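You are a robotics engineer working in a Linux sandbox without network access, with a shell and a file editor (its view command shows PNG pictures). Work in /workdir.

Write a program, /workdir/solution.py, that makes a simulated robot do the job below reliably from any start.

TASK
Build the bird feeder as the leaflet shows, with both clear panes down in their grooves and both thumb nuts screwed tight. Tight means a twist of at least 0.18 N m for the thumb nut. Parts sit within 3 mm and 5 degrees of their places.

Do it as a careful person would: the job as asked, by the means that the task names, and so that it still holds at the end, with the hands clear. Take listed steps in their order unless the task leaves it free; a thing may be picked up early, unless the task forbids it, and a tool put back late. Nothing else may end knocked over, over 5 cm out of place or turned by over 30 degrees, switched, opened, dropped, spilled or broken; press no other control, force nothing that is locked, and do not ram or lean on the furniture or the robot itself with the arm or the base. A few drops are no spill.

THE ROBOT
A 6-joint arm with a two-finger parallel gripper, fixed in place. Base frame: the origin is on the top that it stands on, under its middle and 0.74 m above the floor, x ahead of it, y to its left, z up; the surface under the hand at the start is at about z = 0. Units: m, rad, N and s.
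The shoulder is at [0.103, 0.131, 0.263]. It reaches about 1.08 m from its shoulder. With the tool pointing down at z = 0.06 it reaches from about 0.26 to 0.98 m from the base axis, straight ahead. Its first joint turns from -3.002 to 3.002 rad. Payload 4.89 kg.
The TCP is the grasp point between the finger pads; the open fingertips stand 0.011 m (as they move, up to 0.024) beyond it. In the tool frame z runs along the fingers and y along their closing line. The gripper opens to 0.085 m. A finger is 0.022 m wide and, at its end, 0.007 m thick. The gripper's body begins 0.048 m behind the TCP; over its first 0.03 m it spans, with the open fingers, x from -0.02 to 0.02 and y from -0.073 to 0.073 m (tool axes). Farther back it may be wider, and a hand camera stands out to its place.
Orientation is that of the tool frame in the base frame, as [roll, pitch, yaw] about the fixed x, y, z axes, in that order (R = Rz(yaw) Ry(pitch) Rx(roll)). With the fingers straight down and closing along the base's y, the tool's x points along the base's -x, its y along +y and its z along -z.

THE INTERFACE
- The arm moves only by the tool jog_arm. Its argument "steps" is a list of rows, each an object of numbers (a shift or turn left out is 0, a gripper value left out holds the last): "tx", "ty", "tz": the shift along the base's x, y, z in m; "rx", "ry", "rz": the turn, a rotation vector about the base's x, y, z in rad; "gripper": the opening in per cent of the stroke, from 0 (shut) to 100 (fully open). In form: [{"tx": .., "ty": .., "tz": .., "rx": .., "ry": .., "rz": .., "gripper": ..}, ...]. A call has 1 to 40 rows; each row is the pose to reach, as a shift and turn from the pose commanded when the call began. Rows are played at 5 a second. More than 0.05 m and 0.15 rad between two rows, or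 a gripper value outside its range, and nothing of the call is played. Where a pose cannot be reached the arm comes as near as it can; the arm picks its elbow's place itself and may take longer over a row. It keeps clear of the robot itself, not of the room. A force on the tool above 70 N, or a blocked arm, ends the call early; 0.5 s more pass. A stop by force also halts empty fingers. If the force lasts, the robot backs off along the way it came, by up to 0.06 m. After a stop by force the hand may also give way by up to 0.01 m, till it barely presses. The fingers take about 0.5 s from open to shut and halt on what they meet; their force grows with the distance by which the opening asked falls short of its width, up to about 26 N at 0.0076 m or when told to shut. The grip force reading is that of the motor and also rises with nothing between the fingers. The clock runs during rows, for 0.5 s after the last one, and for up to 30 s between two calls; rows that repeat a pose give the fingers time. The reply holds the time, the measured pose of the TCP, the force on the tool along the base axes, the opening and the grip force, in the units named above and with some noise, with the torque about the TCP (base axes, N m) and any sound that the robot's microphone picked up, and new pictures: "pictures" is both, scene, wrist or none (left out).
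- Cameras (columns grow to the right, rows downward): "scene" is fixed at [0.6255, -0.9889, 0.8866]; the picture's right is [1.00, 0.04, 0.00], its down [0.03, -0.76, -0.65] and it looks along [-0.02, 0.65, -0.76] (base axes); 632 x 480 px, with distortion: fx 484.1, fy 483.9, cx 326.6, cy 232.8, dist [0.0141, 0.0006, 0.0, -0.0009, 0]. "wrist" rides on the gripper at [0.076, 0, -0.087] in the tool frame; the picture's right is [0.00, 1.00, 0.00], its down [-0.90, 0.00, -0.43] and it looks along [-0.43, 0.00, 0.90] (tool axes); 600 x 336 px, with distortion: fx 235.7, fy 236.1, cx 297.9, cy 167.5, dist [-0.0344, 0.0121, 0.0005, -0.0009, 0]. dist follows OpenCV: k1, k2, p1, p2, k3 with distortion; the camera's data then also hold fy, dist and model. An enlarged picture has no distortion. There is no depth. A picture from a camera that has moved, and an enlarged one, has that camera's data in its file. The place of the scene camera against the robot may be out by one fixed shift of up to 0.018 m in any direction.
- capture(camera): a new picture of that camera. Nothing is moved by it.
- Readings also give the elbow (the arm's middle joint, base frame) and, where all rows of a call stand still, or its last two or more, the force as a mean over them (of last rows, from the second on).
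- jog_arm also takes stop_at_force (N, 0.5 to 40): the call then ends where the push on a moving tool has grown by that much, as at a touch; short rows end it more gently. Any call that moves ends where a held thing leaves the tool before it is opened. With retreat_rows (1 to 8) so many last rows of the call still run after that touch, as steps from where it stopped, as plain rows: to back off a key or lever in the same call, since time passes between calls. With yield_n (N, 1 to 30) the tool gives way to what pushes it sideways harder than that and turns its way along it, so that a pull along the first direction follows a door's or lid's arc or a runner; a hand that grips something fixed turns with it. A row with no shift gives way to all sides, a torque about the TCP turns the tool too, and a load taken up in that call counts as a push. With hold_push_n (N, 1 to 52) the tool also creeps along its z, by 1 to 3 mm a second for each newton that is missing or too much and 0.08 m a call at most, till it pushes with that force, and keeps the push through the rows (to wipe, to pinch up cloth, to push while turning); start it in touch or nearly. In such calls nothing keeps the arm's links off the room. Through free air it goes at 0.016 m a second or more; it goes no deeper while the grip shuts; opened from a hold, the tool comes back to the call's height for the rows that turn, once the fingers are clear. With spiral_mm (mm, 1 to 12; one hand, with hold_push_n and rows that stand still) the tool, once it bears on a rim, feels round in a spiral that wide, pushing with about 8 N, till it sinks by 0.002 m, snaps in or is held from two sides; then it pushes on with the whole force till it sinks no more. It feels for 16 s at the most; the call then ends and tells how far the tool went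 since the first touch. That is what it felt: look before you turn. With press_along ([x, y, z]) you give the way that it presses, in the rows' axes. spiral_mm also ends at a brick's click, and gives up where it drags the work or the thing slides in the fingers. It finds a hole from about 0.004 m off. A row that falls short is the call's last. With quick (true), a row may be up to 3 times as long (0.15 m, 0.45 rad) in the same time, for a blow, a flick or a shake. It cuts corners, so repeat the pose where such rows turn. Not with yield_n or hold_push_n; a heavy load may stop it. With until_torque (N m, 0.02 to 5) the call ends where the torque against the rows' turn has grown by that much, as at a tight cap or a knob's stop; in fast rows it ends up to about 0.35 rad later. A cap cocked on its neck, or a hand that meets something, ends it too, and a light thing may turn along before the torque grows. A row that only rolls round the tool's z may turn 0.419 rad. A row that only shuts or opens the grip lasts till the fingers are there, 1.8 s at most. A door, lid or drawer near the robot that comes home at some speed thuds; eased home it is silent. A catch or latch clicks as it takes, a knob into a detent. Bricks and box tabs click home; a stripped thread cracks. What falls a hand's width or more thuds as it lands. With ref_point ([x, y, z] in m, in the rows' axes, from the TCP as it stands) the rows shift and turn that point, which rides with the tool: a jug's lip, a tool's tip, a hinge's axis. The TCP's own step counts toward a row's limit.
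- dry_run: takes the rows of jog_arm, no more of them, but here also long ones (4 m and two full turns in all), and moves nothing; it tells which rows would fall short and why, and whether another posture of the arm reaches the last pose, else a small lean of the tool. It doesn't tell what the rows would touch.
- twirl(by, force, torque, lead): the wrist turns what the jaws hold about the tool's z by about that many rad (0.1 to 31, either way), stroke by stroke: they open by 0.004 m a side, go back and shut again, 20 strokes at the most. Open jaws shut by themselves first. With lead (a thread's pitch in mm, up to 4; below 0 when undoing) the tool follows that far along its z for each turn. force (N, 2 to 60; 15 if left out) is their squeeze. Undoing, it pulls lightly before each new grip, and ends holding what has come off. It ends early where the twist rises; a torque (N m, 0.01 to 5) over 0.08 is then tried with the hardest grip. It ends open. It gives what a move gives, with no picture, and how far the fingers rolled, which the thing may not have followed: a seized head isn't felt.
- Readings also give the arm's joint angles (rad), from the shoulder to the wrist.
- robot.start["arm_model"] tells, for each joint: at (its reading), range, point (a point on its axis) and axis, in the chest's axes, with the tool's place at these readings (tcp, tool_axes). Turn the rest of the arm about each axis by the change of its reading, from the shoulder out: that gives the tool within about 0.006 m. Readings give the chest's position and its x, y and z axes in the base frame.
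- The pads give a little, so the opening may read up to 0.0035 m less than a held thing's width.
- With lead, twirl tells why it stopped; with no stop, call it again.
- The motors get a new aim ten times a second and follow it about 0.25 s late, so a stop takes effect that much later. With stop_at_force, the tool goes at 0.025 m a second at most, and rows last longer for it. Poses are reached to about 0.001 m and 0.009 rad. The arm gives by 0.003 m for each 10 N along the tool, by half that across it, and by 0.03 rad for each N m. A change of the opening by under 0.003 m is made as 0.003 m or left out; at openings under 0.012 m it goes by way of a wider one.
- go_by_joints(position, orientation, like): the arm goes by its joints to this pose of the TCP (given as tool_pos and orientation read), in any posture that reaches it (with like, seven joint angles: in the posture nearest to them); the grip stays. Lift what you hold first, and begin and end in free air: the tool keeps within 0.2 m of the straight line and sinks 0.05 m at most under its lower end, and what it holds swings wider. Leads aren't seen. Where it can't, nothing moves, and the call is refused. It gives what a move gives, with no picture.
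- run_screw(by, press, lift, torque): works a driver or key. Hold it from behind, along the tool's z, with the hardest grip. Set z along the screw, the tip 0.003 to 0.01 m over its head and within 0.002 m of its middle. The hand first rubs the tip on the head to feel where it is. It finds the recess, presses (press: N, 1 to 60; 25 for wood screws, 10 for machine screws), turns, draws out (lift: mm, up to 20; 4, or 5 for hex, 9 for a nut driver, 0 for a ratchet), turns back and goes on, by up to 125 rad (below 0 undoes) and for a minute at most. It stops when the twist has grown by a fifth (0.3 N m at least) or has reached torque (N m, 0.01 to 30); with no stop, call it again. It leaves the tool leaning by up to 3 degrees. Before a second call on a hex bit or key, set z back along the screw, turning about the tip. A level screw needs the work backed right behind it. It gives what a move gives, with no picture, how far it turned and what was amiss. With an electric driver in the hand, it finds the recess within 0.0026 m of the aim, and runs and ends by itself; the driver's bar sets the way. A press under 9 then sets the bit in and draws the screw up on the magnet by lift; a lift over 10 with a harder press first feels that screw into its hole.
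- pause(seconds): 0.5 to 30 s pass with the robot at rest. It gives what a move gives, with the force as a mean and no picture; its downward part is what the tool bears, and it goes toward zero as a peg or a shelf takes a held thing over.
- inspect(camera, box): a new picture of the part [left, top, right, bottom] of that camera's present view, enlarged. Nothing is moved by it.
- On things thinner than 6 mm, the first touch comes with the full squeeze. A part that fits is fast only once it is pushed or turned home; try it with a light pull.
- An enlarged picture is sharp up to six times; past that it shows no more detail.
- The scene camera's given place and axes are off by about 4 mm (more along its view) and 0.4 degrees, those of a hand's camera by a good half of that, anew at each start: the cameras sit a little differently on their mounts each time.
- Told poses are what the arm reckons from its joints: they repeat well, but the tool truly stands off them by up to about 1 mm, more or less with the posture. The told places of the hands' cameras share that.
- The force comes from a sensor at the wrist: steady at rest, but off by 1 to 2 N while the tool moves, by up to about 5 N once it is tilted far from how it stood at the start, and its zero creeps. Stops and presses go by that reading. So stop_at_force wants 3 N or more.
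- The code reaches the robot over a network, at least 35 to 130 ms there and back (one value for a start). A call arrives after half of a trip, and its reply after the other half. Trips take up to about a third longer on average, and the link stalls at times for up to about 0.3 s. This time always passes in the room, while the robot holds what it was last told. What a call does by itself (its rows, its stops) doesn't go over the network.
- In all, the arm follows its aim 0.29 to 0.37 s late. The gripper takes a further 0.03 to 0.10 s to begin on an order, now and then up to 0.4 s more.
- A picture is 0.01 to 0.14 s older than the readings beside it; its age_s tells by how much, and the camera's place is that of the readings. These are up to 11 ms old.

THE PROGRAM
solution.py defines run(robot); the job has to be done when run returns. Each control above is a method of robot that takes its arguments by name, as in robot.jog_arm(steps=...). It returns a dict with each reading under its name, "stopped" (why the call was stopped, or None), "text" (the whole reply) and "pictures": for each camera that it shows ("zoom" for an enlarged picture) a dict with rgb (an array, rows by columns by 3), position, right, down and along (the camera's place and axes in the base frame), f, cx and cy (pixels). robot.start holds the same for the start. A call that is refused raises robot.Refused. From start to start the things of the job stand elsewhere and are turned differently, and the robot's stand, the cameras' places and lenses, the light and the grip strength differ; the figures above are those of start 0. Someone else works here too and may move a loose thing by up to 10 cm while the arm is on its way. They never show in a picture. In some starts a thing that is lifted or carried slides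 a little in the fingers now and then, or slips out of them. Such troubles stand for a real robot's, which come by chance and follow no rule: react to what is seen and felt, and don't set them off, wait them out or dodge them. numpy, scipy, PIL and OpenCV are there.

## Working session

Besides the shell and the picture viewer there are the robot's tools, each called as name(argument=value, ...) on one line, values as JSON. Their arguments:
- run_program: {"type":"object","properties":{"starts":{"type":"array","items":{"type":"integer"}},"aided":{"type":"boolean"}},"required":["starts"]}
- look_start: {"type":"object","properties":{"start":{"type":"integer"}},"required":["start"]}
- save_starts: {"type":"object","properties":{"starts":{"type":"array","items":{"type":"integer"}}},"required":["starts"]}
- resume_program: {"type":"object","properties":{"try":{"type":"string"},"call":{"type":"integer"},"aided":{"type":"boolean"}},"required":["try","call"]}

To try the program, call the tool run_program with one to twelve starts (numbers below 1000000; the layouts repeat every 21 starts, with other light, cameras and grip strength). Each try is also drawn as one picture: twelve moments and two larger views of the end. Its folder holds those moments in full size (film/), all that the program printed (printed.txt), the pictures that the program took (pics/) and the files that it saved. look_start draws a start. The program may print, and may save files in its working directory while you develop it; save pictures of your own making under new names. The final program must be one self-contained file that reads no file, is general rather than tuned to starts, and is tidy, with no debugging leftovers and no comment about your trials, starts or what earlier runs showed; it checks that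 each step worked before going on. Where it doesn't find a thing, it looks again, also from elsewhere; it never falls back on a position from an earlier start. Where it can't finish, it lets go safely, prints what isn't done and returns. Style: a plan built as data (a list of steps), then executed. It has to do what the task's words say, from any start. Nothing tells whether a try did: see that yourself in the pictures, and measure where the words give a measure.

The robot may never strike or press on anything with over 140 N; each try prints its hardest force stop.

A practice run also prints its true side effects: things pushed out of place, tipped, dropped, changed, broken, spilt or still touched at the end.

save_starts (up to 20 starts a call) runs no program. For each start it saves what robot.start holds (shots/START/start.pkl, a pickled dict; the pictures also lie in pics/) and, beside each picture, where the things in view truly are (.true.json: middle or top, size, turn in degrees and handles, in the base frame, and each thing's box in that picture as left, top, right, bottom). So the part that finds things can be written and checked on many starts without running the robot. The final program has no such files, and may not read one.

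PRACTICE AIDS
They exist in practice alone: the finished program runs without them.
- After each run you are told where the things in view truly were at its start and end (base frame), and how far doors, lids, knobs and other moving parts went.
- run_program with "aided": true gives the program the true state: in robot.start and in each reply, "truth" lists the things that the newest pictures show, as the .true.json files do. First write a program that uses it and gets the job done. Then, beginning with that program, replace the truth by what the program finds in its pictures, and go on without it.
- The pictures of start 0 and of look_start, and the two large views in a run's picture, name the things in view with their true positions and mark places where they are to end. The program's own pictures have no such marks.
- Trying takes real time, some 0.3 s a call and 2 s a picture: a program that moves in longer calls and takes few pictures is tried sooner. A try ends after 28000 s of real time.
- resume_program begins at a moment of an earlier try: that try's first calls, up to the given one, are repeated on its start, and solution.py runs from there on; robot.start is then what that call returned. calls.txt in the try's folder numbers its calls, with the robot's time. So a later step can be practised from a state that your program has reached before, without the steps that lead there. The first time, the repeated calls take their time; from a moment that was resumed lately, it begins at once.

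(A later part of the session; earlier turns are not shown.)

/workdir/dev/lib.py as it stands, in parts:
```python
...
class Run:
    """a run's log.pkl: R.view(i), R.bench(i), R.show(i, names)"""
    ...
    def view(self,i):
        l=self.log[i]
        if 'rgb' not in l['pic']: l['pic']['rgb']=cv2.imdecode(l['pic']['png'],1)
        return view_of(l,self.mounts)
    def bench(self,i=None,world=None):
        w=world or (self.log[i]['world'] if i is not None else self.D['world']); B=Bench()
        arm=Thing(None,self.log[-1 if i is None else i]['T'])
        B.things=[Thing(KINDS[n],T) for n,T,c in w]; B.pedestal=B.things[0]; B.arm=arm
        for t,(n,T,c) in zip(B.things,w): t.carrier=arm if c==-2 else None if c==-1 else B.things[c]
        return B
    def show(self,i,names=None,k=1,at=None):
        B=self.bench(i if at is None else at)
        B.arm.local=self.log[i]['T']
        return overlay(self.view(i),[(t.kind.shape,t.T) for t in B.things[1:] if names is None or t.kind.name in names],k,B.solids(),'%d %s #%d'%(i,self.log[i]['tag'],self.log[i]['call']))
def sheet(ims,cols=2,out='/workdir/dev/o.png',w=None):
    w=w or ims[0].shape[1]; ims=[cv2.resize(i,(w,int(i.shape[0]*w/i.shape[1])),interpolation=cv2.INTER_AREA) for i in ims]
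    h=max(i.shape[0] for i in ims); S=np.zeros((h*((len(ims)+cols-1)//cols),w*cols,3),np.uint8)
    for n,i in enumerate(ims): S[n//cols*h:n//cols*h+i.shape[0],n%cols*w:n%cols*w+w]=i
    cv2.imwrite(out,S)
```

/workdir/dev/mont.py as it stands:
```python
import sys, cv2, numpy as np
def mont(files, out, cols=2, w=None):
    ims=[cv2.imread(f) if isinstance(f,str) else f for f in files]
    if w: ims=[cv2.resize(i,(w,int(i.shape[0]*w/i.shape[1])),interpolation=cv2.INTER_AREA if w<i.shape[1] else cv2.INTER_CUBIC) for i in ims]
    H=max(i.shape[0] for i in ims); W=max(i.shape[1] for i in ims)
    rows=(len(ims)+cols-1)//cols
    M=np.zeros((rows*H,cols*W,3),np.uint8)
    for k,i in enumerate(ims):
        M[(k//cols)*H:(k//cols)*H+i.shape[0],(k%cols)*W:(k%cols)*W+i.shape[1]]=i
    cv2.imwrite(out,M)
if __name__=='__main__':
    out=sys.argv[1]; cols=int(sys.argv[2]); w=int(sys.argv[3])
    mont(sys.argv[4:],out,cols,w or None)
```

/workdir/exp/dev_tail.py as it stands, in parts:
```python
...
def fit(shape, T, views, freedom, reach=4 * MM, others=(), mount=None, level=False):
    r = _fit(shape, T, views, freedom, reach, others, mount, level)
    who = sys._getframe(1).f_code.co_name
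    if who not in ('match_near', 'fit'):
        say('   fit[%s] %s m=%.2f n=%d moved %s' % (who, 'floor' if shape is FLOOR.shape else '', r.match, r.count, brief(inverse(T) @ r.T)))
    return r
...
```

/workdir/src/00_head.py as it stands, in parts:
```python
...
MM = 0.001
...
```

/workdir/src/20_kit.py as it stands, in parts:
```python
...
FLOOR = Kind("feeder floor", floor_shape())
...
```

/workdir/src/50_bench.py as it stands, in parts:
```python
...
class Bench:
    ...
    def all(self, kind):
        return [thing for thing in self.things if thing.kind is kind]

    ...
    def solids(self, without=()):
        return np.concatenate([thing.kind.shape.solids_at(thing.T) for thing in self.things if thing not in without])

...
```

```bash
cd /workdir
cat > dev/st.sh <<'E'
#!/bin/bash
# st.sh run step [width]: one step's compact trace
awk -v s="$2" '/^STEP/{p=($2==s)} p' runs/$1/trace.txt | grep -v ' pic ' | grep -v '^ > ' | sed -E 's/ +/ /g; s/\[ /[/g; s/jog_arm //; s/ F=\[[^]]*\] tq=\[[^]]*\]( gap=[0-9.]+ g=0 )/\1/; s/ t=[0-9]+//; s/ tq=\[[^]]*\]//; s/stopped in row/row/; s/; the commanded pose is now the measured one//' | cut -c1-${3:-260}
E
chmod +x dev/st.sh; dev/st.sh 014_start12 9 420
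```

```text
STEP 9 gable call 190
 #191 n=25 d=[-111.1 99.1 49.7] at [377.1 76.2 155.4] gap=34.4 g=0 
 sure? 0.83+0.94 at [360.9 6.4 0. ]
 fit[sight] m=0.98 n=392 moved [-0.2 -0.1 0.1] [0.01, 0.14, 0.0]
 < approach cost 0.3 inhand [0. 0. 112.5] [0.0, 180.0, 0.0] open 34
 #194 n=2 d=[0.1 0.4 0.1] at [377.2 76.1 155.6] gap=34.4 g=0 
 #195 n=9 stop_a=6 d=[0. 0. -37.] at [377.4 76.3 118.9] gap=34.4 g=0 
 #196 n=2 d=[0. 0. 0.] at [377.3 76.4 119. ] F=[0. 0.1 0.5] gap=18.0 g=28 
 #197 n=5 d=[0. 0. 49.9] at [376.7 76.4 169.2] F=[0.7 0.5 -0.8] gap=18.0 g=28 
 #198 n=20 d=[311.8 -89.5 124.8] at [689.1 -13. 293.5] F=[0.1 0. -0.3] gap=18.0 g=28 
 fit[measure] floor m=0.88 n=1214 moved [-0.2 -0.5 -0.1] [-0.03, -0.0, -0.03]
 fit[measure] m=0.66 n=322 moved [-1.1 -0.2 0.9] [-0.22, 1.19, 0.0]
 #203 n=2 d=[0.4 0.9 -7.9] at [689.4 -11.8 285.8] F=[0. 0.1 0.3] gap=18.0 g=28 
 #204 n=33 stop_a=8 d=[0. 0. -155.5] at [689.5 -12.7 138. ] F=[0.2 -0.9 0.6] gap=18.0 g=28 STOP row 33 (touch)
 #205 n=2 hold_p=12,spiral=3.0 d=[0. 0. 0.] at [685.9 -13.6 137.9] F=[-0.3 0.6 1.4] gap=18.0 g=28 STOP the tool went since the first touch: [-0.0039, -0.0007, -0.0002] | row 2: it sank and bears again, or is held from two sides
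 #206 n=3 stop_a=8 d=[0. 0. -7.7] at [686.3 -13.7 137.8] F=[0.2 0.3 1.2] gap=18.0 g=28 STOP row 3 (touch)
 #207 n=2 hold_p=12,spiral=3.0 d=[0. 0. 0.] at [684. -11.4 135.6] F=[-4.8 0.7 8.3] gap=18.0 g=28 the tool went since the first touch: [-0.0022, 0.0023, -0.0022]
 #208 n=3 stop_a=8 d=[0. 0. -5.4] at [684. -11.4 135.5] F=[0.3 0.4 1.3] gap=18.0 g=28 STOP row 3 (touch)
 #209 n=2 hold_p=12,spiral=3.0 d=[0. 0. 0.] at [679.4 -5.3 134.5] F=[-7.9 -6.7 10.6] gap=18.0 g=28 the tool went since the first touch: [-0.0047, 0.006, -0.0009]
 #210 n=18 d=[0. 0. 160.2] at [680.4 -3.8 291.5] F=[0.4 0.2 -1. ] gap=18.0 g=28 
 fit[measure] floor m=0.50 n=1163 moved [-2.5 0.7 -0.1] [0.02, 0.0, 0.28]
 fit[measure] m=0.96 n=326 moved [0.9 0.2 2.4] [0.36, -0.32, 0.06]
 #215 n=2 d=[6.7 -7. -5. ] at [687.9 -10.8 285.8] F=[0.3 0.4 -0.6] gap=18.0 g=28 
 #216 n=32 stop_a=8 d=[0. 0. -154.7] at [688.2 -11. 285.3] F=[0.5 0.5 0.4] gap=18.0 g=28 STOP row 3 (touch)
 #217 n=2 hold_p=12,spiral=3.0 d=[0. 0. 0.] at [686.4 -10.5 283.7] F=[1.7 -1.3 7. ] gap=18.0 g=28 the tool went since the first touch: [-0.002, 0.0004, -0.0018]
 #218 n=32 stop_a=8 d=[0. 0. -151.1] at [686.4 -9.8 283. ] F=[0.1 -0.1 -0.1] gap=18.0 g=27 STOP row 3 (touch)
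 #219 n=2 hold_p=12,spiral=3.0 d=[0. 0. 0.] at [684.8 -8.4 280.5] F=[0.2 -2.1 9.1] gap=18.0 g=28 the tool went since the first touch: [-0.001, 0.0023, -0.0023]
 #220 n=31 stop_a=8 d=[0. 0. -147.9] at [684.2 -8. 279.1] F=[0.2 -0.2 0.1] gap=18.0 g=28 STOP row 3 (touch)
 #221 n=2 hold_p=12,spiral=3.0 d=[0. 0. 0.] at [679.4 -6.1 199.8] F=[0.1 0.2 0. ] gap=18.0 g=28 the tool went since the first touch: [-0.0045, 0.001, -0.0777]
 #222 n=11 d=[0. 0. 97.3] at [679.4 -6.2 297.5] F=[0.2 0.4 -0.9] gap=18.0 g=28 
 fit[measure] floor m=0.49 n=1144 moved [0.3 0. -0.1] [-0.01, -0.0, -0.27]
 fit[measure] m=0.73 n=328 moved [2.5 0.1 -0.1] [-0.07, -1.6, 0.01]
 #227 n=2 d=[6.7 -8.7 -9.3] at [686.2 -15. 287.8] F=[-0.3 0.2 -0.3] gap=18.0 g=28 
 #228 n=33 stop_a=8 d=[0. 0. -155.4] at [686.4 -14.6 276.4] F=[0.8 0.3 1.3] gap=18.0 g=28 STOP row 5 (touch)
 #229 n=2 hold_p=12,spiral=3.0 d=[0. 0. 0.] at [687.4 -12. 274.1] F=[-0.5 -0.6 6.6] gap=18.0 g=28 the tool went since the first touch: [0.0009, 0.0027, -0.0024]
 #230 n=30 stop_a=8 d=[0. 0. -141.6] at [687.7 -12.3 274. ] F=[0.7 0.2 1.1] gap=18.0 g=29 STOP row 3 (touch)
 #231 n=2 hold_p=12,spiral=3.0 d=[0. 0. 0.] at [689.6 -11.5 271.9] F=[-2.9 2.2 7.9] gap=18.0 g=28 the tool went since the first touch: [0.0017, 0.0012, -0.0021]
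 #232 n=29 stop_a=8 d=[0. 0. -139.4] at [690.6 -12.6 271.3] F=[-0.3 -0.2 -0.7] gap=18.0 g=28 STOP row 3 (touch)
 #233 n=2 hold_p=12,spiral=3.0 d=[0. 0. 0.] at [694. -12.8 193.2] F=[-0.2 0.1 3.2] gap=18.0 g=27 the tool went since the first touch: [0.0034, -0.0005, -0.0766]
 #234 n=12 d=[0. 0. 103.8] at [693.5 -12.5 295.4] F=[0.1 0.5 -0.6] gap=18.0 g=28 
 ! insert: the gable doesn't go into its place
TROUBLE the gable doesn't go into its place
 #237 n=3 d=[0. 0. 60.] at [693.5 -12.5 355.4] gap=60.0 g=0 heard: thud
```

```bash
cd /workdir; cat > dev/sum.py <<'E'
"""sum.py RUN... one line per step: first in-hand fit, number of measures, feels, check"""
import sys,re
for run in sys.argv[1:]:
    print('==',run); steps=open(f'/workdir/runs/{run}/trace.txt').read().split('STEP ')[1:]
    for s in steps:
        head=s.split('\n')[0].split(' call')[0]
        inh=re.findall(r'fit\[measure\]  m=(\S+) n=\d+ moved (\[.*?\]) (\[.*?\])',s); fl=re.findall(r'fit\[measure\] floor m=(\S+) n=(\d+)',s)
        chk=re.findall(r'< check (\S+) \[(.*?)\] (\S+)',s); feels=s.count('spiral='); tr=re.findall(r'TROUBLE (.{0,70})',s)
        odd=tr or feels or len(inh)!=1 or float(inh[0][0])<.8 or float(fl[0][0])<.75 or not chk or float(chk[0][0])<.8 or max(abs(float(x)) for x in chk[0][1].split())>1.5
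        if odd: print(' ',head,'| hand',' '.join(m for m,_,_ in inh),re.sub(' +',' ',inh[0][1]+inh[0][2]) if inh else '','| floor',fl[0] if fl else '','| feels',feels,'|',re.sub(' +',' ',' '.join(chk[0])) if chk else '',*tr)
E
python3 dev/sum.py 014_start{1,2,3,4,5,6,7,8,9,10,11,12} | cut -c1-190 | sed "s/the arm stopped: stopped in //"
```

```text
== 014_start1
  1 perch | hand 0.99 [ 0.3 0.3 -2.2][0.01, 0.87, -0.09] | floor ('0.90', '770') | feels 0 | 0.97 -0.1 0.2 2.6 1.3
  2 perch | hand 0.96 [ 0.4 0.2 -1.6][0.01, 0.62, -0.11] | floor ('0.88', '693') | feels 0 | 0.96 -0.1 -0.3 2.7 1.5
  10 gable | hand 0.99 0.62 0.41 [ 0.5 0. -0.4][-0.19, 0.01, -0.02] | floor ('0.86', '985') | feels 9 |  the gable doesn't go into its place
  11 pane | hand 0.67 0.57 0.52 [-0.9 0.2 -0.3][0.5, -0.02, 0.08] | floor ('0.40', '1243') | feels 9 |  the pane doesn't go into its place
  12 pane | hand 0.77 [ 0.8 0.5 -0.3][-0.08, 0.31, -0.21] | floor ('0.43', '1181') | feels 1 | 0.22 0.6 0.2 -0. 1.1
  13 roof | hand 0.99 1.00 1.00 [-0. 0.2 0. ][-0.22, -1.34, 0.01] | floor ('0.67', '6') | feels 9 |  the roof doesn't go into its place
  14 washer | hand 0.79 0.79 [-0.6 0.1 0.2][0.02, 1.02, 0.0] | floor ('0.24', '632') | feels 4 | 0.54 -0.1 0.5 0.4 0.1
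  15 washer | hand 0.78 [-0.9 0.2 -0.2][-0.0, 0.19, -0.0] | floor ('0.41', '644') | feels 2 | 0.55 1.5 0.2 0.4 1.3
  16 thumb nut | hand   | floor  | feels 0 |  the thumb nut is nowhere to be seen
  17 thumb nut | hand   | floor  | feels 0 |  the thumb nut is nowhere to be seen
== 014_start2
  0 seed wedge | hand 0.99 [ 0.6 0.1 -0.4][0.15, -0.3, -0.11] | floor ('0.90', '539') | feels 0 | 0.99 -0.5 -0.9 1.9 0.8
  1 perch | hand 0.93 [ 0. 0.2 -2.3][0.01, 1.18, -0.34] | floor ('0.82', '765') | feels 1 | 0.82 -0.3 0.1 2. 0.8
  2 perch | hand 0.93 [ 0.3 0.1 -1.7][0.01, 0.7, -0.43] | floor ('0.84', '685') | feels 1 | 0.94 -0.2 -0.2 2.3 0.9
  3 water dish | hand 0.77 [-0.1 0.3 1.2][0.2, -0.92, -0.0] | floor ('0.90', '433') | feels 0 | 0.89 0. -0.2 -1.2 0.7
  5 suet peg | hand 0.98 [-0.4 -0.1 1. ][-0.02, -0.2, -0.0] | floor ('0.72', '392') | feels 1 | 0.98 0.8 0.2 -0.7 0.2
  6 suet peg | hand 0.98 [-0.6 -0. 1. ][0.07, -0.18, 0.0] | floor ('0.81', '404') | feels 1 | 0.98 0.5 0.5 -0.7 0.2
  9 gable | hand 0.87 [-0. 0.3 -0.3][-0.0, -0.04, -0.13] | floor ('0.86', '1024') | feels 0 | 0.73 -0.1 0.4 1.6 0.2
  10 gable | hand   | floor  | feels 0 |  row 6: the held thing left the tool; the c
  11 pane | hand 0.67 0.59 0.54 [ 0.6 0.1 -0.4][-0.07, 0.31, 0.09] | floor ('0.83', '1242') | feels 9 |  the pane doesn't go into its place
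  12 pane | hand 0.65 [-1.2 -0.3 -0.3][-0.31, 0.61, -0.43] | floor ('0.50', '1189') | feels 0 | 0.31 -0.7 -0.5 -0.1 1.0
  13 roof | hand   | floor  | feels 0 |  row 7: the held thing left the tool; the c
  14 washer | hand 0.72 [-0.4 -0. 0.6][-0.01, 0.92, 0.0] | floor ('0.58', '405') | feels 1 | 0.41 0. 1.2 0.1 0.7
  15 washer | hand 0.72 [-0.4 -0.1 0.3][-0.01, 0.68, -0.0] | floor ('0.47', '723') | feels 1 | 0.63 -0.2 -2. 0.5 0.4
  16 thumb nut | hand   | floor  | feels 0 |  row 10: the held thing left the tool; the 
  17 thumb nut | hand 0.94 [-0.1 0.2 0. ][-0.0, -0.3, 0.01] | floor ('0.65', '342') | feels 0 | 0.41 1. -2.6 -0.6 0.7
== 014_start3
  1 perch | hand 0.97 [ 0.3 -0.3 -2.5][-0.01, 0.57, -0.11] | floor ('0.88', '784') | feels 1 | 0.99 -0.4 -0.2 3.2 1.9
  2 perch | hand 0.95 [ 0.4 -0.4 -2.3][-0.02, 0.37, -0.06] | floor ('0.88', '695') | feels 1 | 0.93 -0.2 -0.2 1.7 0.6
  4 water dish | hand 0.91 [-1.1 -0.3 1.3][0.04, 0.39, -0.04] | floor ('0.85', '557') | feels 1 | 0.86 -0.5 -0.2 -0.8 0.7
  5 suet peg | hand 0.98 [-0.8 -0.3 0.7][0.05, -0.29, 0.0] | floor ('0.83', '600') | feels 1 | 1.0 -0.3 -0.8 -0.3 0.2
  8 suet roll | hand 0.88 [-0.8 0.1 1.3][-0.19, -0.32, 0.15] | floor ('0.86', '942') | feels 0 | 0.87 -0.7 -1.7 0.1 1.2
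  12 pane | hand 0.67 [ 1.2 -0.3 -0.3][0.06, -0.01, 0.17] | floor ('0.90', '994') | feels 0 | 1.0 0. -0.1 1.1 0.2
  14 washer | hand 0.72 [-0.5 -0.1 0.2][-0.01, 0.9, -0.0] | floor ('0.94', '116') | feels 1 | 0.96 -0.5 -0.9 0.8 0.5
  15 washer | hand 0.71 [-0.3 0. 0. ][0.01, 0.92, -0.0] | floor ('0.87', '370') | feels 0 | 0.96 -0.3 -0.2 1. 0.6
== 014_start4
  0 seed wedge | hand   | floor  | feels 0 |  row 9: the held thing left the tool; the c
  1 perch | hand 0.80 [ 0.6 -0.1 -0.7][-0.0, -0.26, 0.09] | floor ('0.83', '860') | feels 0 | 0.74 0.1 -0.1 0.8 0.2
  2 perch | hand 0.96 [ 0.4 -0.1 -1.3][-0.0, -0.08, 0.15] | floor ('0.83', '815') | feels 0 | 0.79 -0.4 0. 1.5 0.5
  4 water dish | hand 0.67 [-0.2 0.3 0.7][0.04, 3.52, -0.0] | floor ('0.85', '489') | feels 0 | 0.92 -0. 0.1 0.8 0.9
  6 suet peg | hand 0.99 [-1. 0.2 0.8][0.03, -0.16, 0.0] | floor ('0.79', '599') | feels 1 | 0.97 -0.2 0.9 -0.4 0.3
  11 pane | hand 0.68 [ 0.2 0.5 -0.3][-0.25, 0.36, -0.09] | floor ('0.88', '1076') | feels 0 | 0.98 0. 0. 0.9 0.1
  13 roof | hand 0.98 [0. 0.1 0.4][0.11, 0.01, -0.01] | floor ('0.00', '0') | feels 1 | 0.96 -1.7 -1.2 0. 0.2
  14 washer | hand 0.65 [-0.3 -0.3 0. ][-0.05, 0.06, 0.0] | floor ('0.58', '146') | feels 1 | 0.95 0.4 -0.4 0.8 0.6
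  15 washer | hand 0.74 [-0.6 0.1 0.6][0.0, 1.16, 0.0] | floor ('0.84', '356') | feels 0 | 0.93 -0.3 -0.3 0.7 0.4
  17 thumb nut | hand   | floor  | feels 0 |  row 4: the held thing left the tool; the c
== 014_start5
  1 perch | hand 0.86 [ 0.5 0.1 -1.3][0.0, -0.41, 0.2] | floor ('0.82', '812') | feels 1 | 0.88 -0.6 -0.3 2.5 1.3
  2 perch | hand 0.98 [ 0.4 0.1 -1.4][0.01, -0.12, -0.08] | floor ('0.83', '724') | feels 0 | 0.92 -0.6 0.1 2.1 0.8
  5 suet peg | hand 1.00 [-0.8 0.3 0.9][0.03, -0.01, -0.0] | floor ('0.81', '453') | feels 1 | 0.97 0.3 0.3 -0.5 0.1
  9 gable | hand 0.94 0.37 0.39 [-0.1 0.1 -0.5][-0.19, -0.12, 0.02] | floor ('0.97', '40') | feels 9 |  the gable doesn't go into its place
  10 gable | hand   | floor  | feels 0 |  row 5: the held thing left the tool; the c
  11 pane | hand 0.91 [0.1 0.4 0.2][0.22, -0.67, 0.33] | floor ('1.00', '4') | feels 0 | 0.74 -0.6 -1.5 1.1 1.3
  12 pane | hand 0.44 [ 0.1 0.2 -0.2][-0.03, 0.17, -0.31] | floor ('0.00', '0') | feels 0 | 0.71 -0.8 -1.1 -0.6 0.7
  13 roof | hand 0.98 1.00 1.00 [-0. 0.3 0.3][0.1, -0.09, -0.03] | floor ('0.92', '12') | feels 9 |  the roof doesn't go into its place
  14 washer | hand 0.73 [-0.2 0.1 0.3][-0.03, 0.35, -0.0] | floor ('0.48', '732') | feels 0 | 0.64 -1.6 -0.6 0.5 0.8
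  15 washer | hand 0.67 [-0.1 -0. 0.2][-0.0, 0.5, -0.0] | floor ('0.48', '828') | feels 0 | 0.62 -0.4 0.6 -0.3 0.3
  16 thumb nut | hand 0.95 [-0.7 0.2 0.7][0.05, 0.66, 0.0] | floor ('0.51', '543') | feels 0 | 0.65 1.3 1.1 -1.7 0.3
  17 thumb nut | hand 0.98 [-0.7 0.3 0.4][0.07, 1.19, 0.0] | floor ('0.51', '817') | feels 0 | 0.41 1. 0.7 0.2 0.3
== 014_start6
  0 seed wedge | hand 0.99 [ 0.7 -0.2 -1.1][0.22, -0.45, -0.06] | floor ('0.85', '563') | feels 0 | 0.99 -0.4 -0.7 1.6 0.4
  1 perch | hand 0.80 [ 0.6 -0.6 -1.6][-0.02, 0.17, 0.07] | floor ('0.75', '810') | feels 1 | 0.79 -0.7 -0.8 2.3 1.3
  2 perch | hand 0.83 [ 0.5 -0.5 -1.6][-0.02, -0.27, -0.1] | floor ('0.77', '734') | feels 1 | 0.82 -0.6 -0.4 2.1 1.1
  3 water dish | hand   | floor  | feels 0 |  no grip reaches the water dish
  4 water dish | hand 0.77 [-1. -0.3 1.2][0.28, -1.04, -0.0] | floor ('0.78', '240') | feels 0 | 0.9 -0.5 0.5 -1. 0.5
  5 suet peg | hand 0.85 [-1. -0.2 0.9][0.22, -0.21, -0.0] | floor ('0.80', '616') | feels 1 | 0.82 -0.3 -1.2 -1.1 0.3
  6 suet peg | hand 0.99 [-0.7 -0.4 0.9][-0.04, 0.04, 0.0] | floor ('0.77', '646') | feels 1 | 0.99 -0.1 1.2 -0.5 0.4
  8 suet roll | hand 0.81 [-0.8 0.1 1. ][-0.18, -0.16, 0.15] | floor ('0.71', '1025') | feels 0 | 0.84 -0.9 -1.5 0.6 1.4
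  11 pane | hand 0.68 [ 0.2 -0.3 -0.4][-0.02, 0.47, 0.19] | floor ('0.85', '1028') | feels 0 | 0.99 -0. -1.1 1.1 0.6
  12 pane | hand 0.71 [ 0.8 -0.7 -0.2][0.47, 0.27, 0.15] | floor ('0.84', '1007') | feels 0 | 0.88 0. 0.9 0.8 0.1
  13 roof | hand 0.79 0.91 [ 0.2 -0.5 0.1][-0.0, 0.16, 0.02] | floor ('0.00', '0') | feels 3 | 0.95 0.5 0.1 0.1 0.2
  14 washer | hand 0.67 [-0.3 -0. 0.5][-0.0, 0.94, -0.0] | floor ('0.95', '131') | feels 1 | 0.96 -0.8 -0.6 0.7 0.3
  15 washer | hand 0.76 [-0.3 0.2 -0. ][0.01, 0.46, 0.0] | floor ('0.79', '368') | feels 0 | 0.96 0.1 -1. 0.6 0.3
  16 thumb nut | hand 0.81 [-0.4 -0.4 0.3][-0.07, -0.5, 0.0] | floor ('0.80', '378') | feels 0 | 0.76 0.2 -0.2 -0.4 1.0
  17 thumb nut | hand 0.83 [ 0.1 -0.3 -0.6][0.01, 0.1, 0.0] | floor ('0.82', '397') | feels 0 | 0.76 0. -0.8 0.7 4.8
== 014_start7
  1 perch | hand 0.76 [ 0.5 -0.1 -0.8][-0.01, -0.27, 0.13] | floor ('0.79', '767') | feels 1 | 0.75 -0.4 -0.3 1.4 0.7
  2 perch | hand 0.86 [ 0.5 -0. -1.2][-0.0, -0.11, 0.18] | floor ('0.80', '746') | feels 1 | 0.85 -0.3 -0.6 2.4 0.9
  3 water dish | hand 0.90 [-1.5 -0. 1. ][-0.27, -1.54, 0.05] | floor ('0.80', '427') | feels 1 | 0.91 -0. 0.5 -0.9 0.8
  4 water dish | hand 0.74 [-0.4 -0.1 0.4][0.37, -1.07, -0.0] | floor ('0.85', '232') | feels 0 | 0.94 -0.3 0. -0.9 0.7
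  5 suet peg | hand 0.96 [-0.9 0.1 0.8][-0.02, 0.26, -0.0] | floor ('0.77', '470') | feels 1 | 0.99 0.8 0.2 -0.7 0.4
  11 pane | hand 0.66 [ 0.1 0.7 -0.3][-0.36, 0.34, 0.31] | floor ('0.85', '1006') | feels 0 | 1.0 0. -0.4 1.2 0.3
  12 pane | hand 0.62 0.62 0.61 [-0.4 0.1 -0.2][-0.03, 0.14, -0.05] | floor ('0.85', '969') | feels 9 |  the pane doesn't go into its place
  13 roof | hand 0.94 0.95 0.97 [1.2 0.4 5. ][-0.01, -0.37, -0.37] | floor ('0.00', '0') | feels 9 |  the roof doesn't go into its place
  14 washer | hand 0.85 0.86 [-0.8 -0.1 0.3][0.01, 1.66, -0.0] | floor ('0.33', '521') | feels 3 |  row 2: the force on the tool passed its li
  15 washer | hand   | floor  | feels 0 |  row 8: the held thing left the tool; the c
  16 thumb nut | hand 0.90 [-0.3 0.1 0.1][0.03, 0.81, -0.0] | floor ('0.41', '494') | feels 0 | 0.41 -0.6 2.8 -0.5 1.0
  17 thumb nut | hand 0.91 [-0.3 0.1 -0.3][0.03, -0.27, 0.0] | floor ('0.23', '593') | feels 0 | 0.27 -0.4 -0.4 -0.5 0.2
== 014_start8
  1 perch | hand 0.96 [ 0.5 -0.2 -2.3][-0.0, 0.55, -0.21] | floor ('0.87', '762') | feels 1 | 0.87 -0.3 -0.3 1.9 0.8
  2 perch | hand 0.99 [ 0.2 -0.3 -1.9][-0.01, 0.65, 0.04] | floor ('0.84', '700') | feels 0 | 0.91 -0.3 -0.3 2.2 1.1
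  5 suet peg | hand 0.96 [-1.8 -0.1 -0.3][0.16, 1.19, -0.0] | floor ('0.82', '558') | feels 1 | 0.96 -0.1 -0.5 -0.7 0.2
  6 suet peg | hand 0.99 [-0.6 -0.3 1.1][0.1, -0.24, 0.0] | floor ('0.83', '648') | feels 1 | 0.99 -0.2 1.1 -0.6 0.3
  8 suet roll | hand 0.79 [-1.8 -0.6 0.2][0.0, -1.99, -0.03] | floor ('0.86', '955') | feels 0 | 0.93 -0.7 -1. 0.3 0.8
  11 pane | hand   | floor  | feels 0 |  the pane doesn't stay in sight
  14 washer | hand 0.78 [-0.4 -0.1 0.3][-0.0, 0.74, 0.0] | floor ('0.81', '421') | feels 0 | 0.99 0.2 0.7 0.6 0.5
  15 washer | hand 0.79 [-0.4 -0.1 0.4][0.01, 1.03, 0.0] | floor ('0.84', '360') | feels 0 | 0.95 -0.6 0.3 0.8 0.5
== 014_start9
  1 perch | hand 0.99 [ 0.1 -0.1 -2.6][-0.0, 1.09, 0.02] | floor ('0.87', '781') | feels 1 | 0.94 -0.4 0. 2.1 1.5
  2 perch | hand 0.91 [ 0.2 -0.3 -1.8][-0.01, 1.31, -0.36] | floor ('0.86', '695') | feels 1 | 0.94 -0.5 -0. 3.4 1.9
  5 suet peg | hand 0.99 [-0.9 -0.3 0.6][-0.03, -0.03, -0.0] | floor ('0.85', '423') | feels 1 | 0.98 0. -0.5 -0.3 0.1
  6 suet peg | hand 0.99 [-0.4 -0.3 0.5][0.14, -0.08, 0.0] | floor ('0.85', '347') | feels 1 | 0.94 0.4 -0.2 -0.2 0.2
  8 suet roll | hand   | floor  | feels 0 |  no grip reaches the suet roll
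  13 roof | hand   | floor  | feels 0 |  no grip reaches the roof
  14 washer | hand 0.82 [-0.1 0. 0. ][0.0, 1.04, 0.0] | floor ('0.87', '589') | feels 0 | 0.66 1.2 2.1 1.4 0.4
  15 washer | hand 0.79 [-0.4 -0. 0.2][0.03, 0.93, 0.0] | floor ('0.85', '422') | feels 0 | 0.71 1.1 -0.2 -2.1 1.3
== 014_start10
  1 perch | hand 0.98 [ 0.7 -0.2 -1.5][-0.01, -0.08, 0.16] | floor ('0.87', '790') | feels 1 | 0.94 -0.7 -0.1 2. 0.8
  2 perch | hand 0.96 [ 0.3 -0. -1.4][-0.0, -0.05, -0.06] | floor ('0.87', '730') | feels 1 | 0.93 -0.9 -0.1 2.7 1.7
  3 water dish | hand   | floor  | feels 0 |  the water dish doesn't stay in sight
  11 pane | hand 0.68 [-1.3 -0. -0.6][-0.09, 0.61, -0.27] | floor ('0.89', '1023') | feels 0 | 1.0 0. 0.1 1.3 0.2
  12 pane | hand 0.69 [ 0.3 -0.1 -0.3][-0.07, 0.21, 0.03] | floor ('0.91', '986') | feels 0 | 1.0 0. -0. 1. 0.0
  14 washer | hand 0.79 [-0. 0. 0.2][0.0, 0.96, 0.0] | floor ('0.82', '155') | feels 0 | 0.95 -0.4 0.3 0.7 0.5
  15 washer | hand 0.79 [ 0.3 -0. 0.2][0.03, 0.69, -0.02] | floor ('0.84', '330') | feels 0 | 0.89 -0.5 -0. 1. 0.3
== 014_start11
  1 perch | hand 0.97 [-0. -0.1 -2. ][-0.0, 0.95, 0.09] | floor ('0.92', '775') | feels 0 | 0.98 -0. 0.1 2.4 1.2
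  2 perch | hand 0.97 [-0.2 -0.2 -1.6][-0.01, 0.98, 0.03] | floor ('0.92', '676') | feels 0 | 0.99 -0.2 0.2 2.8 1.5
  5 suet peg | hand 1.00 [-0.8 -0.1 0.8][0.01, -0.2, -0.0] | floor ('0.91', '501') | feels 1 | 0.95 0.4 0.3 -0. 0.1
  13 roof | hand 0.99 [-0.2 0.1 -0. ][0.08, -0.04, 0.07] | floor ('0.00', '0') | feels 1 | 0.97 0.8 -1.9 -0. 0.2
  15 washer | hand 0.76 [-0.4 -0.1 -0.1][-0.01, 0.57, -0.0] | floor ('0.89', '351') | feels 0 | 0.94 -0.6 -0.5 1.1 0.5
== 014_start12
  1 perch | hand 0.96 [ 0. -0.3 -1.4][-0.01, 0.55, 0.06] | floor ('0.89', '774') | feels 0 | 0.98 -0.3 -0.3 2.9 1.6
  2 perch | hand 0.98 [-0. -0.3 -1.2][-0.01, 0.6, -0.16] | floor ('0.87', '672') | feels 0 | 0.95 -0. -0.1 2.1 1.0
  3 water dish | hand 0.82 [-1.1 -0. 0.7][-0.03, -0.96, 0.0] | floor ('0.87', '327') | feels 1 | 0.96 -0.1 -1.1 -0.1 0.5
  5 suet peg | hand 1.00 [-0.6 -0.2 0.6][-0.12, -0.02, 0.0] | floor ('0.90', '551') | feels 1 | 0.98 0. 0.6 0. 0.4
  6 suet peg | hand 1.00 [-0.3 -0.2 1.2][0.05, -0.29, -0.0] | floor ('0.89', '475') | feels 1 | 0.98 0.2 0.4 -0.2 0.3
  9 gable | hand 0.66 0.96 0.73 [-1.1 -0.2 0.9][-0.22, 1.19, 0.0] | floor ('0.88', '1214') | feels 9 |  the gable doesn't go into its place
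  10 gable | hand 0.97 0.59 0.63 [ 0.1 -0.8 -0.3][-0.32, -0.08, -0.04] | floor ('0.50', '1206') | feels 9 |  the gable doesn't go into its place
  11 pane | hand 0.76 [ 0. -0.6 -0.3][0.52, 0.41, 0.38] | floor ('0.61', '1210') | feels 0 | 0.53 0.4 1.1 0.2 0.6
  12 pane | hand 0.85 0.88 [-0.3 -0.2 0.1][0.09, -0.26, 0.33] | floor ('0.55', '1211') | feels 6 | 0.61 0.7 -1.6 0.1 1.3
  13 roof | hand 0.98 [-0. -0.5 0.3][-0.03, -0.04, -0.2] | floor ('0.00', '0') | feels 1 | 0.75 -0.3 0. -3.2 2.1
  14 washer | hand 0.82 [-0.4 -0.2 0.3][-0.02, 0.93, 0.0] | floor ('0.72', '123') | feels 1 | 0.59 2.8 -2. 1.5 0.3
  15 washer | hand 0.81 [-0.4 -0. 0.4][0.01, 0.71, -0.0] | floor ('0.59', '425') | feels 1 | 0.45 0.3 0.6 -0.1 0.1
```

```bash
cd /workdir; cat >> dev/lib.py <<'E'
def find(R,tag,name=None,zoom=None,cam=None):
    out=[]
    for i,l in enumerate(R.log):
        held=[n for n,T,c in l['world'] if c==-2]
        if l['tag']==tag and (name is None or name in held) and zoom in (None,l['zoom']) and cam in (None,l['cam']): out.append(i)
    return out
def at_call(R,call): return [i for i,l in enumerate(R.log) if l['call']==call][0]
E
python3 - <<'E'
exec(open('/workdir/dev/lib.py').read())
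ims=[]
for run,name,k in (('014_start12','gable',0),('014_start7','roof',0),('014_start7','pane',1)):
    R=Run(run); i=find(R,'measure',name,True,'wrist')[k]
    B=R.bench(i); F=B.all(FLOOR)[0]
    sv=[R.view(i+1),R.view(i+2)]
    f=fit(FLOOR.shape,F.T,sv,np.zeros(6),10*MM,B.solids([F]),mount=R.mounts['scene']); print(f.match,f.count,R.mounts['scene'].twist*1000)
    ims+=[R.show(i,[name]),cv2.resize(R.show(i+2,[name,'feeder floor']),None,fx=1,fy=1)]
sheet(ims)
E
```

```text
0.5602094240837696 955 [ 0.3   0.07  0.6  -3.   -0.53  8.74]
0.5445026178010471 764 [ 0.17  0.5   0.28 -1.38  1.41 -4.54]
0.7837078651685393 712 [-1.73 -0.62  1.17  6.69 -1.1  -3.66]
```

View /workdir/dev/o.png

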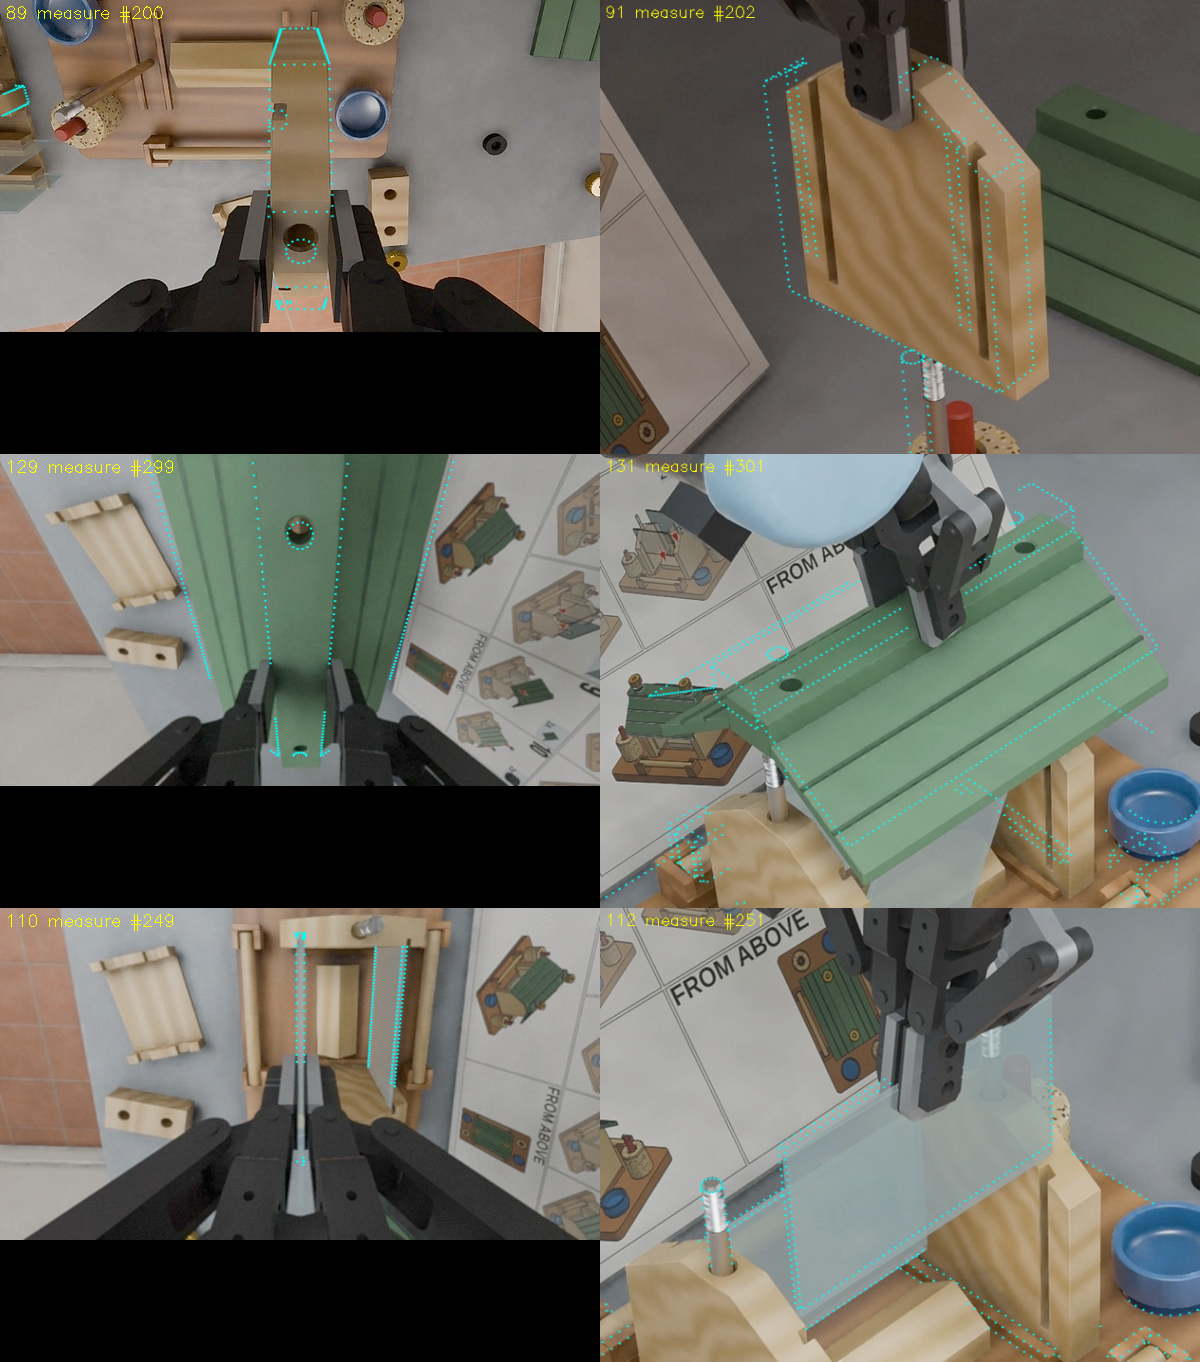

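```bash
cd /workdir; for a in "2 10" "2 13" "2 16" "4 0" "4 17" "5 10" "7 15"; do set -- $a; echo "start $1 step $2"; dev/st.sh 014_start$1 $2 230 | grep -B2 'held thing' | grep '#' | sed 's/STOP//'; done
python3 - <<'E'
exec(open('/workdir/dev/lib.py').read())
ims=[]
for run,call in (('014_start2',222),('014_start2',316),('014_start2',368),('014_start4',27),('014_start4',334),('014_start5',245)):
    R=Run(run); i=at_call(R,call+1); ims+=[R.show(i,['-']),cv2.resize(R.show(i+4,['-']),(443,336))]
S=[np.hstack([ims[k],ims[k+1]]) for k in range(0,len(ims),2)]
sheet(S,2,w=780)
E
```

```text
start 2 step 10
 #220 n=2 d=[0. 0. 0.] at [330.6 -30.3 119.8] F=[-0.6 0.9 0. ] gap=18.2 g=21 
 #221 n=5 d=[0. 0. 50.] at [330.1 -29.9 169.9] F=[0. 0.9 -2.3] gap=18.2 g=22 
 #222 n=17 d=[154.5 -218.1 125.1] at [330.4 -30.2 309.9] F=[0.1 0.6 -0.3] gap=0.0 g=18  heard: thud | row 6: the held thing left the tool
start 2 step 13
 #314 n=2 d=[0. 0. 0.] at [829.8 -476.9 70.8] F=[-1.1 0.6 2.1] gap=28.1 g=22 
 #315 n=4 d=[0. 0. 30.] at [830.3 -476.8 100.5] F=[-0.4 0.7 -2.4] gap=28.1 g=22 
 #316 n=19 d=[-291.6 176.3 113.3] at [795.8 -455.6 261.1] F=[-0.1 0.6 -0.1] gap=0.0 g=18  heard: thud | row 7: the held thing left the tool
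start 2 step 16
 #366 n=2 d=[0. 0. 0.] at [745.7 -652.5 31. ] F=[-1. 1. 0.1] gap=26.4 g=22 
 #367 n=4 d=[0. 0. 30.] at [745.6 -652.7 61.2] F=[-1. 0.1 -1.6] gap=26.4 g=22 
 #368 n=17 d=[-156.9 303.6 151.5] at [675.4 -485.9 221.2] F=[-0.1 -0.2 -0.4] gap=0.0 g=18  heard: thud | row 10: the held thing left the tool
start 4 step 0
 #25 n=2 d=[0. 0. 0.] at [315. -302.8 27.1] F=[0.8 -0.7 0. ] gap=40.0 g=28 
 #26 n=4 d=[0. 0. 30.] at [314.9 -302.7 57.4] F=[-0.3 0.1 -0.2] gap=40.0 g=28 
 #27 n=35 d=[198.8 37. 7.4] at [340.2 -303.7 217.2] F=[-0.2 0. 0.4] gap=0.0 g=20  heard: thud | row 9: the held thing left the tool
start 4 step 17
 #332 n=6 stop_a=6 d=[0. 0. -24.2] at [584. -627.3 30.3] gap=43.5 g=0 
 #333 n=2 d=[0. 0. 0.] at [584. -627.4 30.4] F=[0.2 0.2 2.3] gap=26.7 g=28 
 #334 n=4 d=[0. 0. 30.] at [583.7 -627.3 60.2] F=[-0.6 -0.5 -0.4] gap=0.0 g=21  row 4: the held thing left the tool
start 5 step 10
 #243 n=9 stop_a=6 d=[0. 0. -37.] at [23.3 372.1 118. ] gap=34.3 g=0 
 #244 n=2 d=[0. 0. 0.] at [23.3 372.1 118. ] F=[-0.8 0.1 0.9] gap=18.0 g=24 
 #245 n=5 d=[0. 0. 49.9] at [23.2 371.7 167.4] F=[-0.2 -0.2 0.3] gap=0.0 g=20  row 5: the held thing left the tool
start 7 step 15
 #376 n=2 d=[0. 0. 0.] at [614.5 -771.4 27.3] F=[-0.5 0.4 0.7] gap=19.6 g=25 stops so far: 1, the hardest at 70 N
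 #377 n=4 d=[0. 0. 30.] at [614.5 -771.4 57.2] F=[-0.6 0.6 -0.1] gap=19.6 g=25 stops so far: 1, the hardest at 70 N
 #378 n=26 d=[-141.9 490.9 150.9] at [612.4 -703.3 217.1] F=[-0.7 0.6 0.1] gap=0.0 g=18  heard: thud | stops so far: 1, the hardest at 70 N | row 8: the held thing left the tool
```

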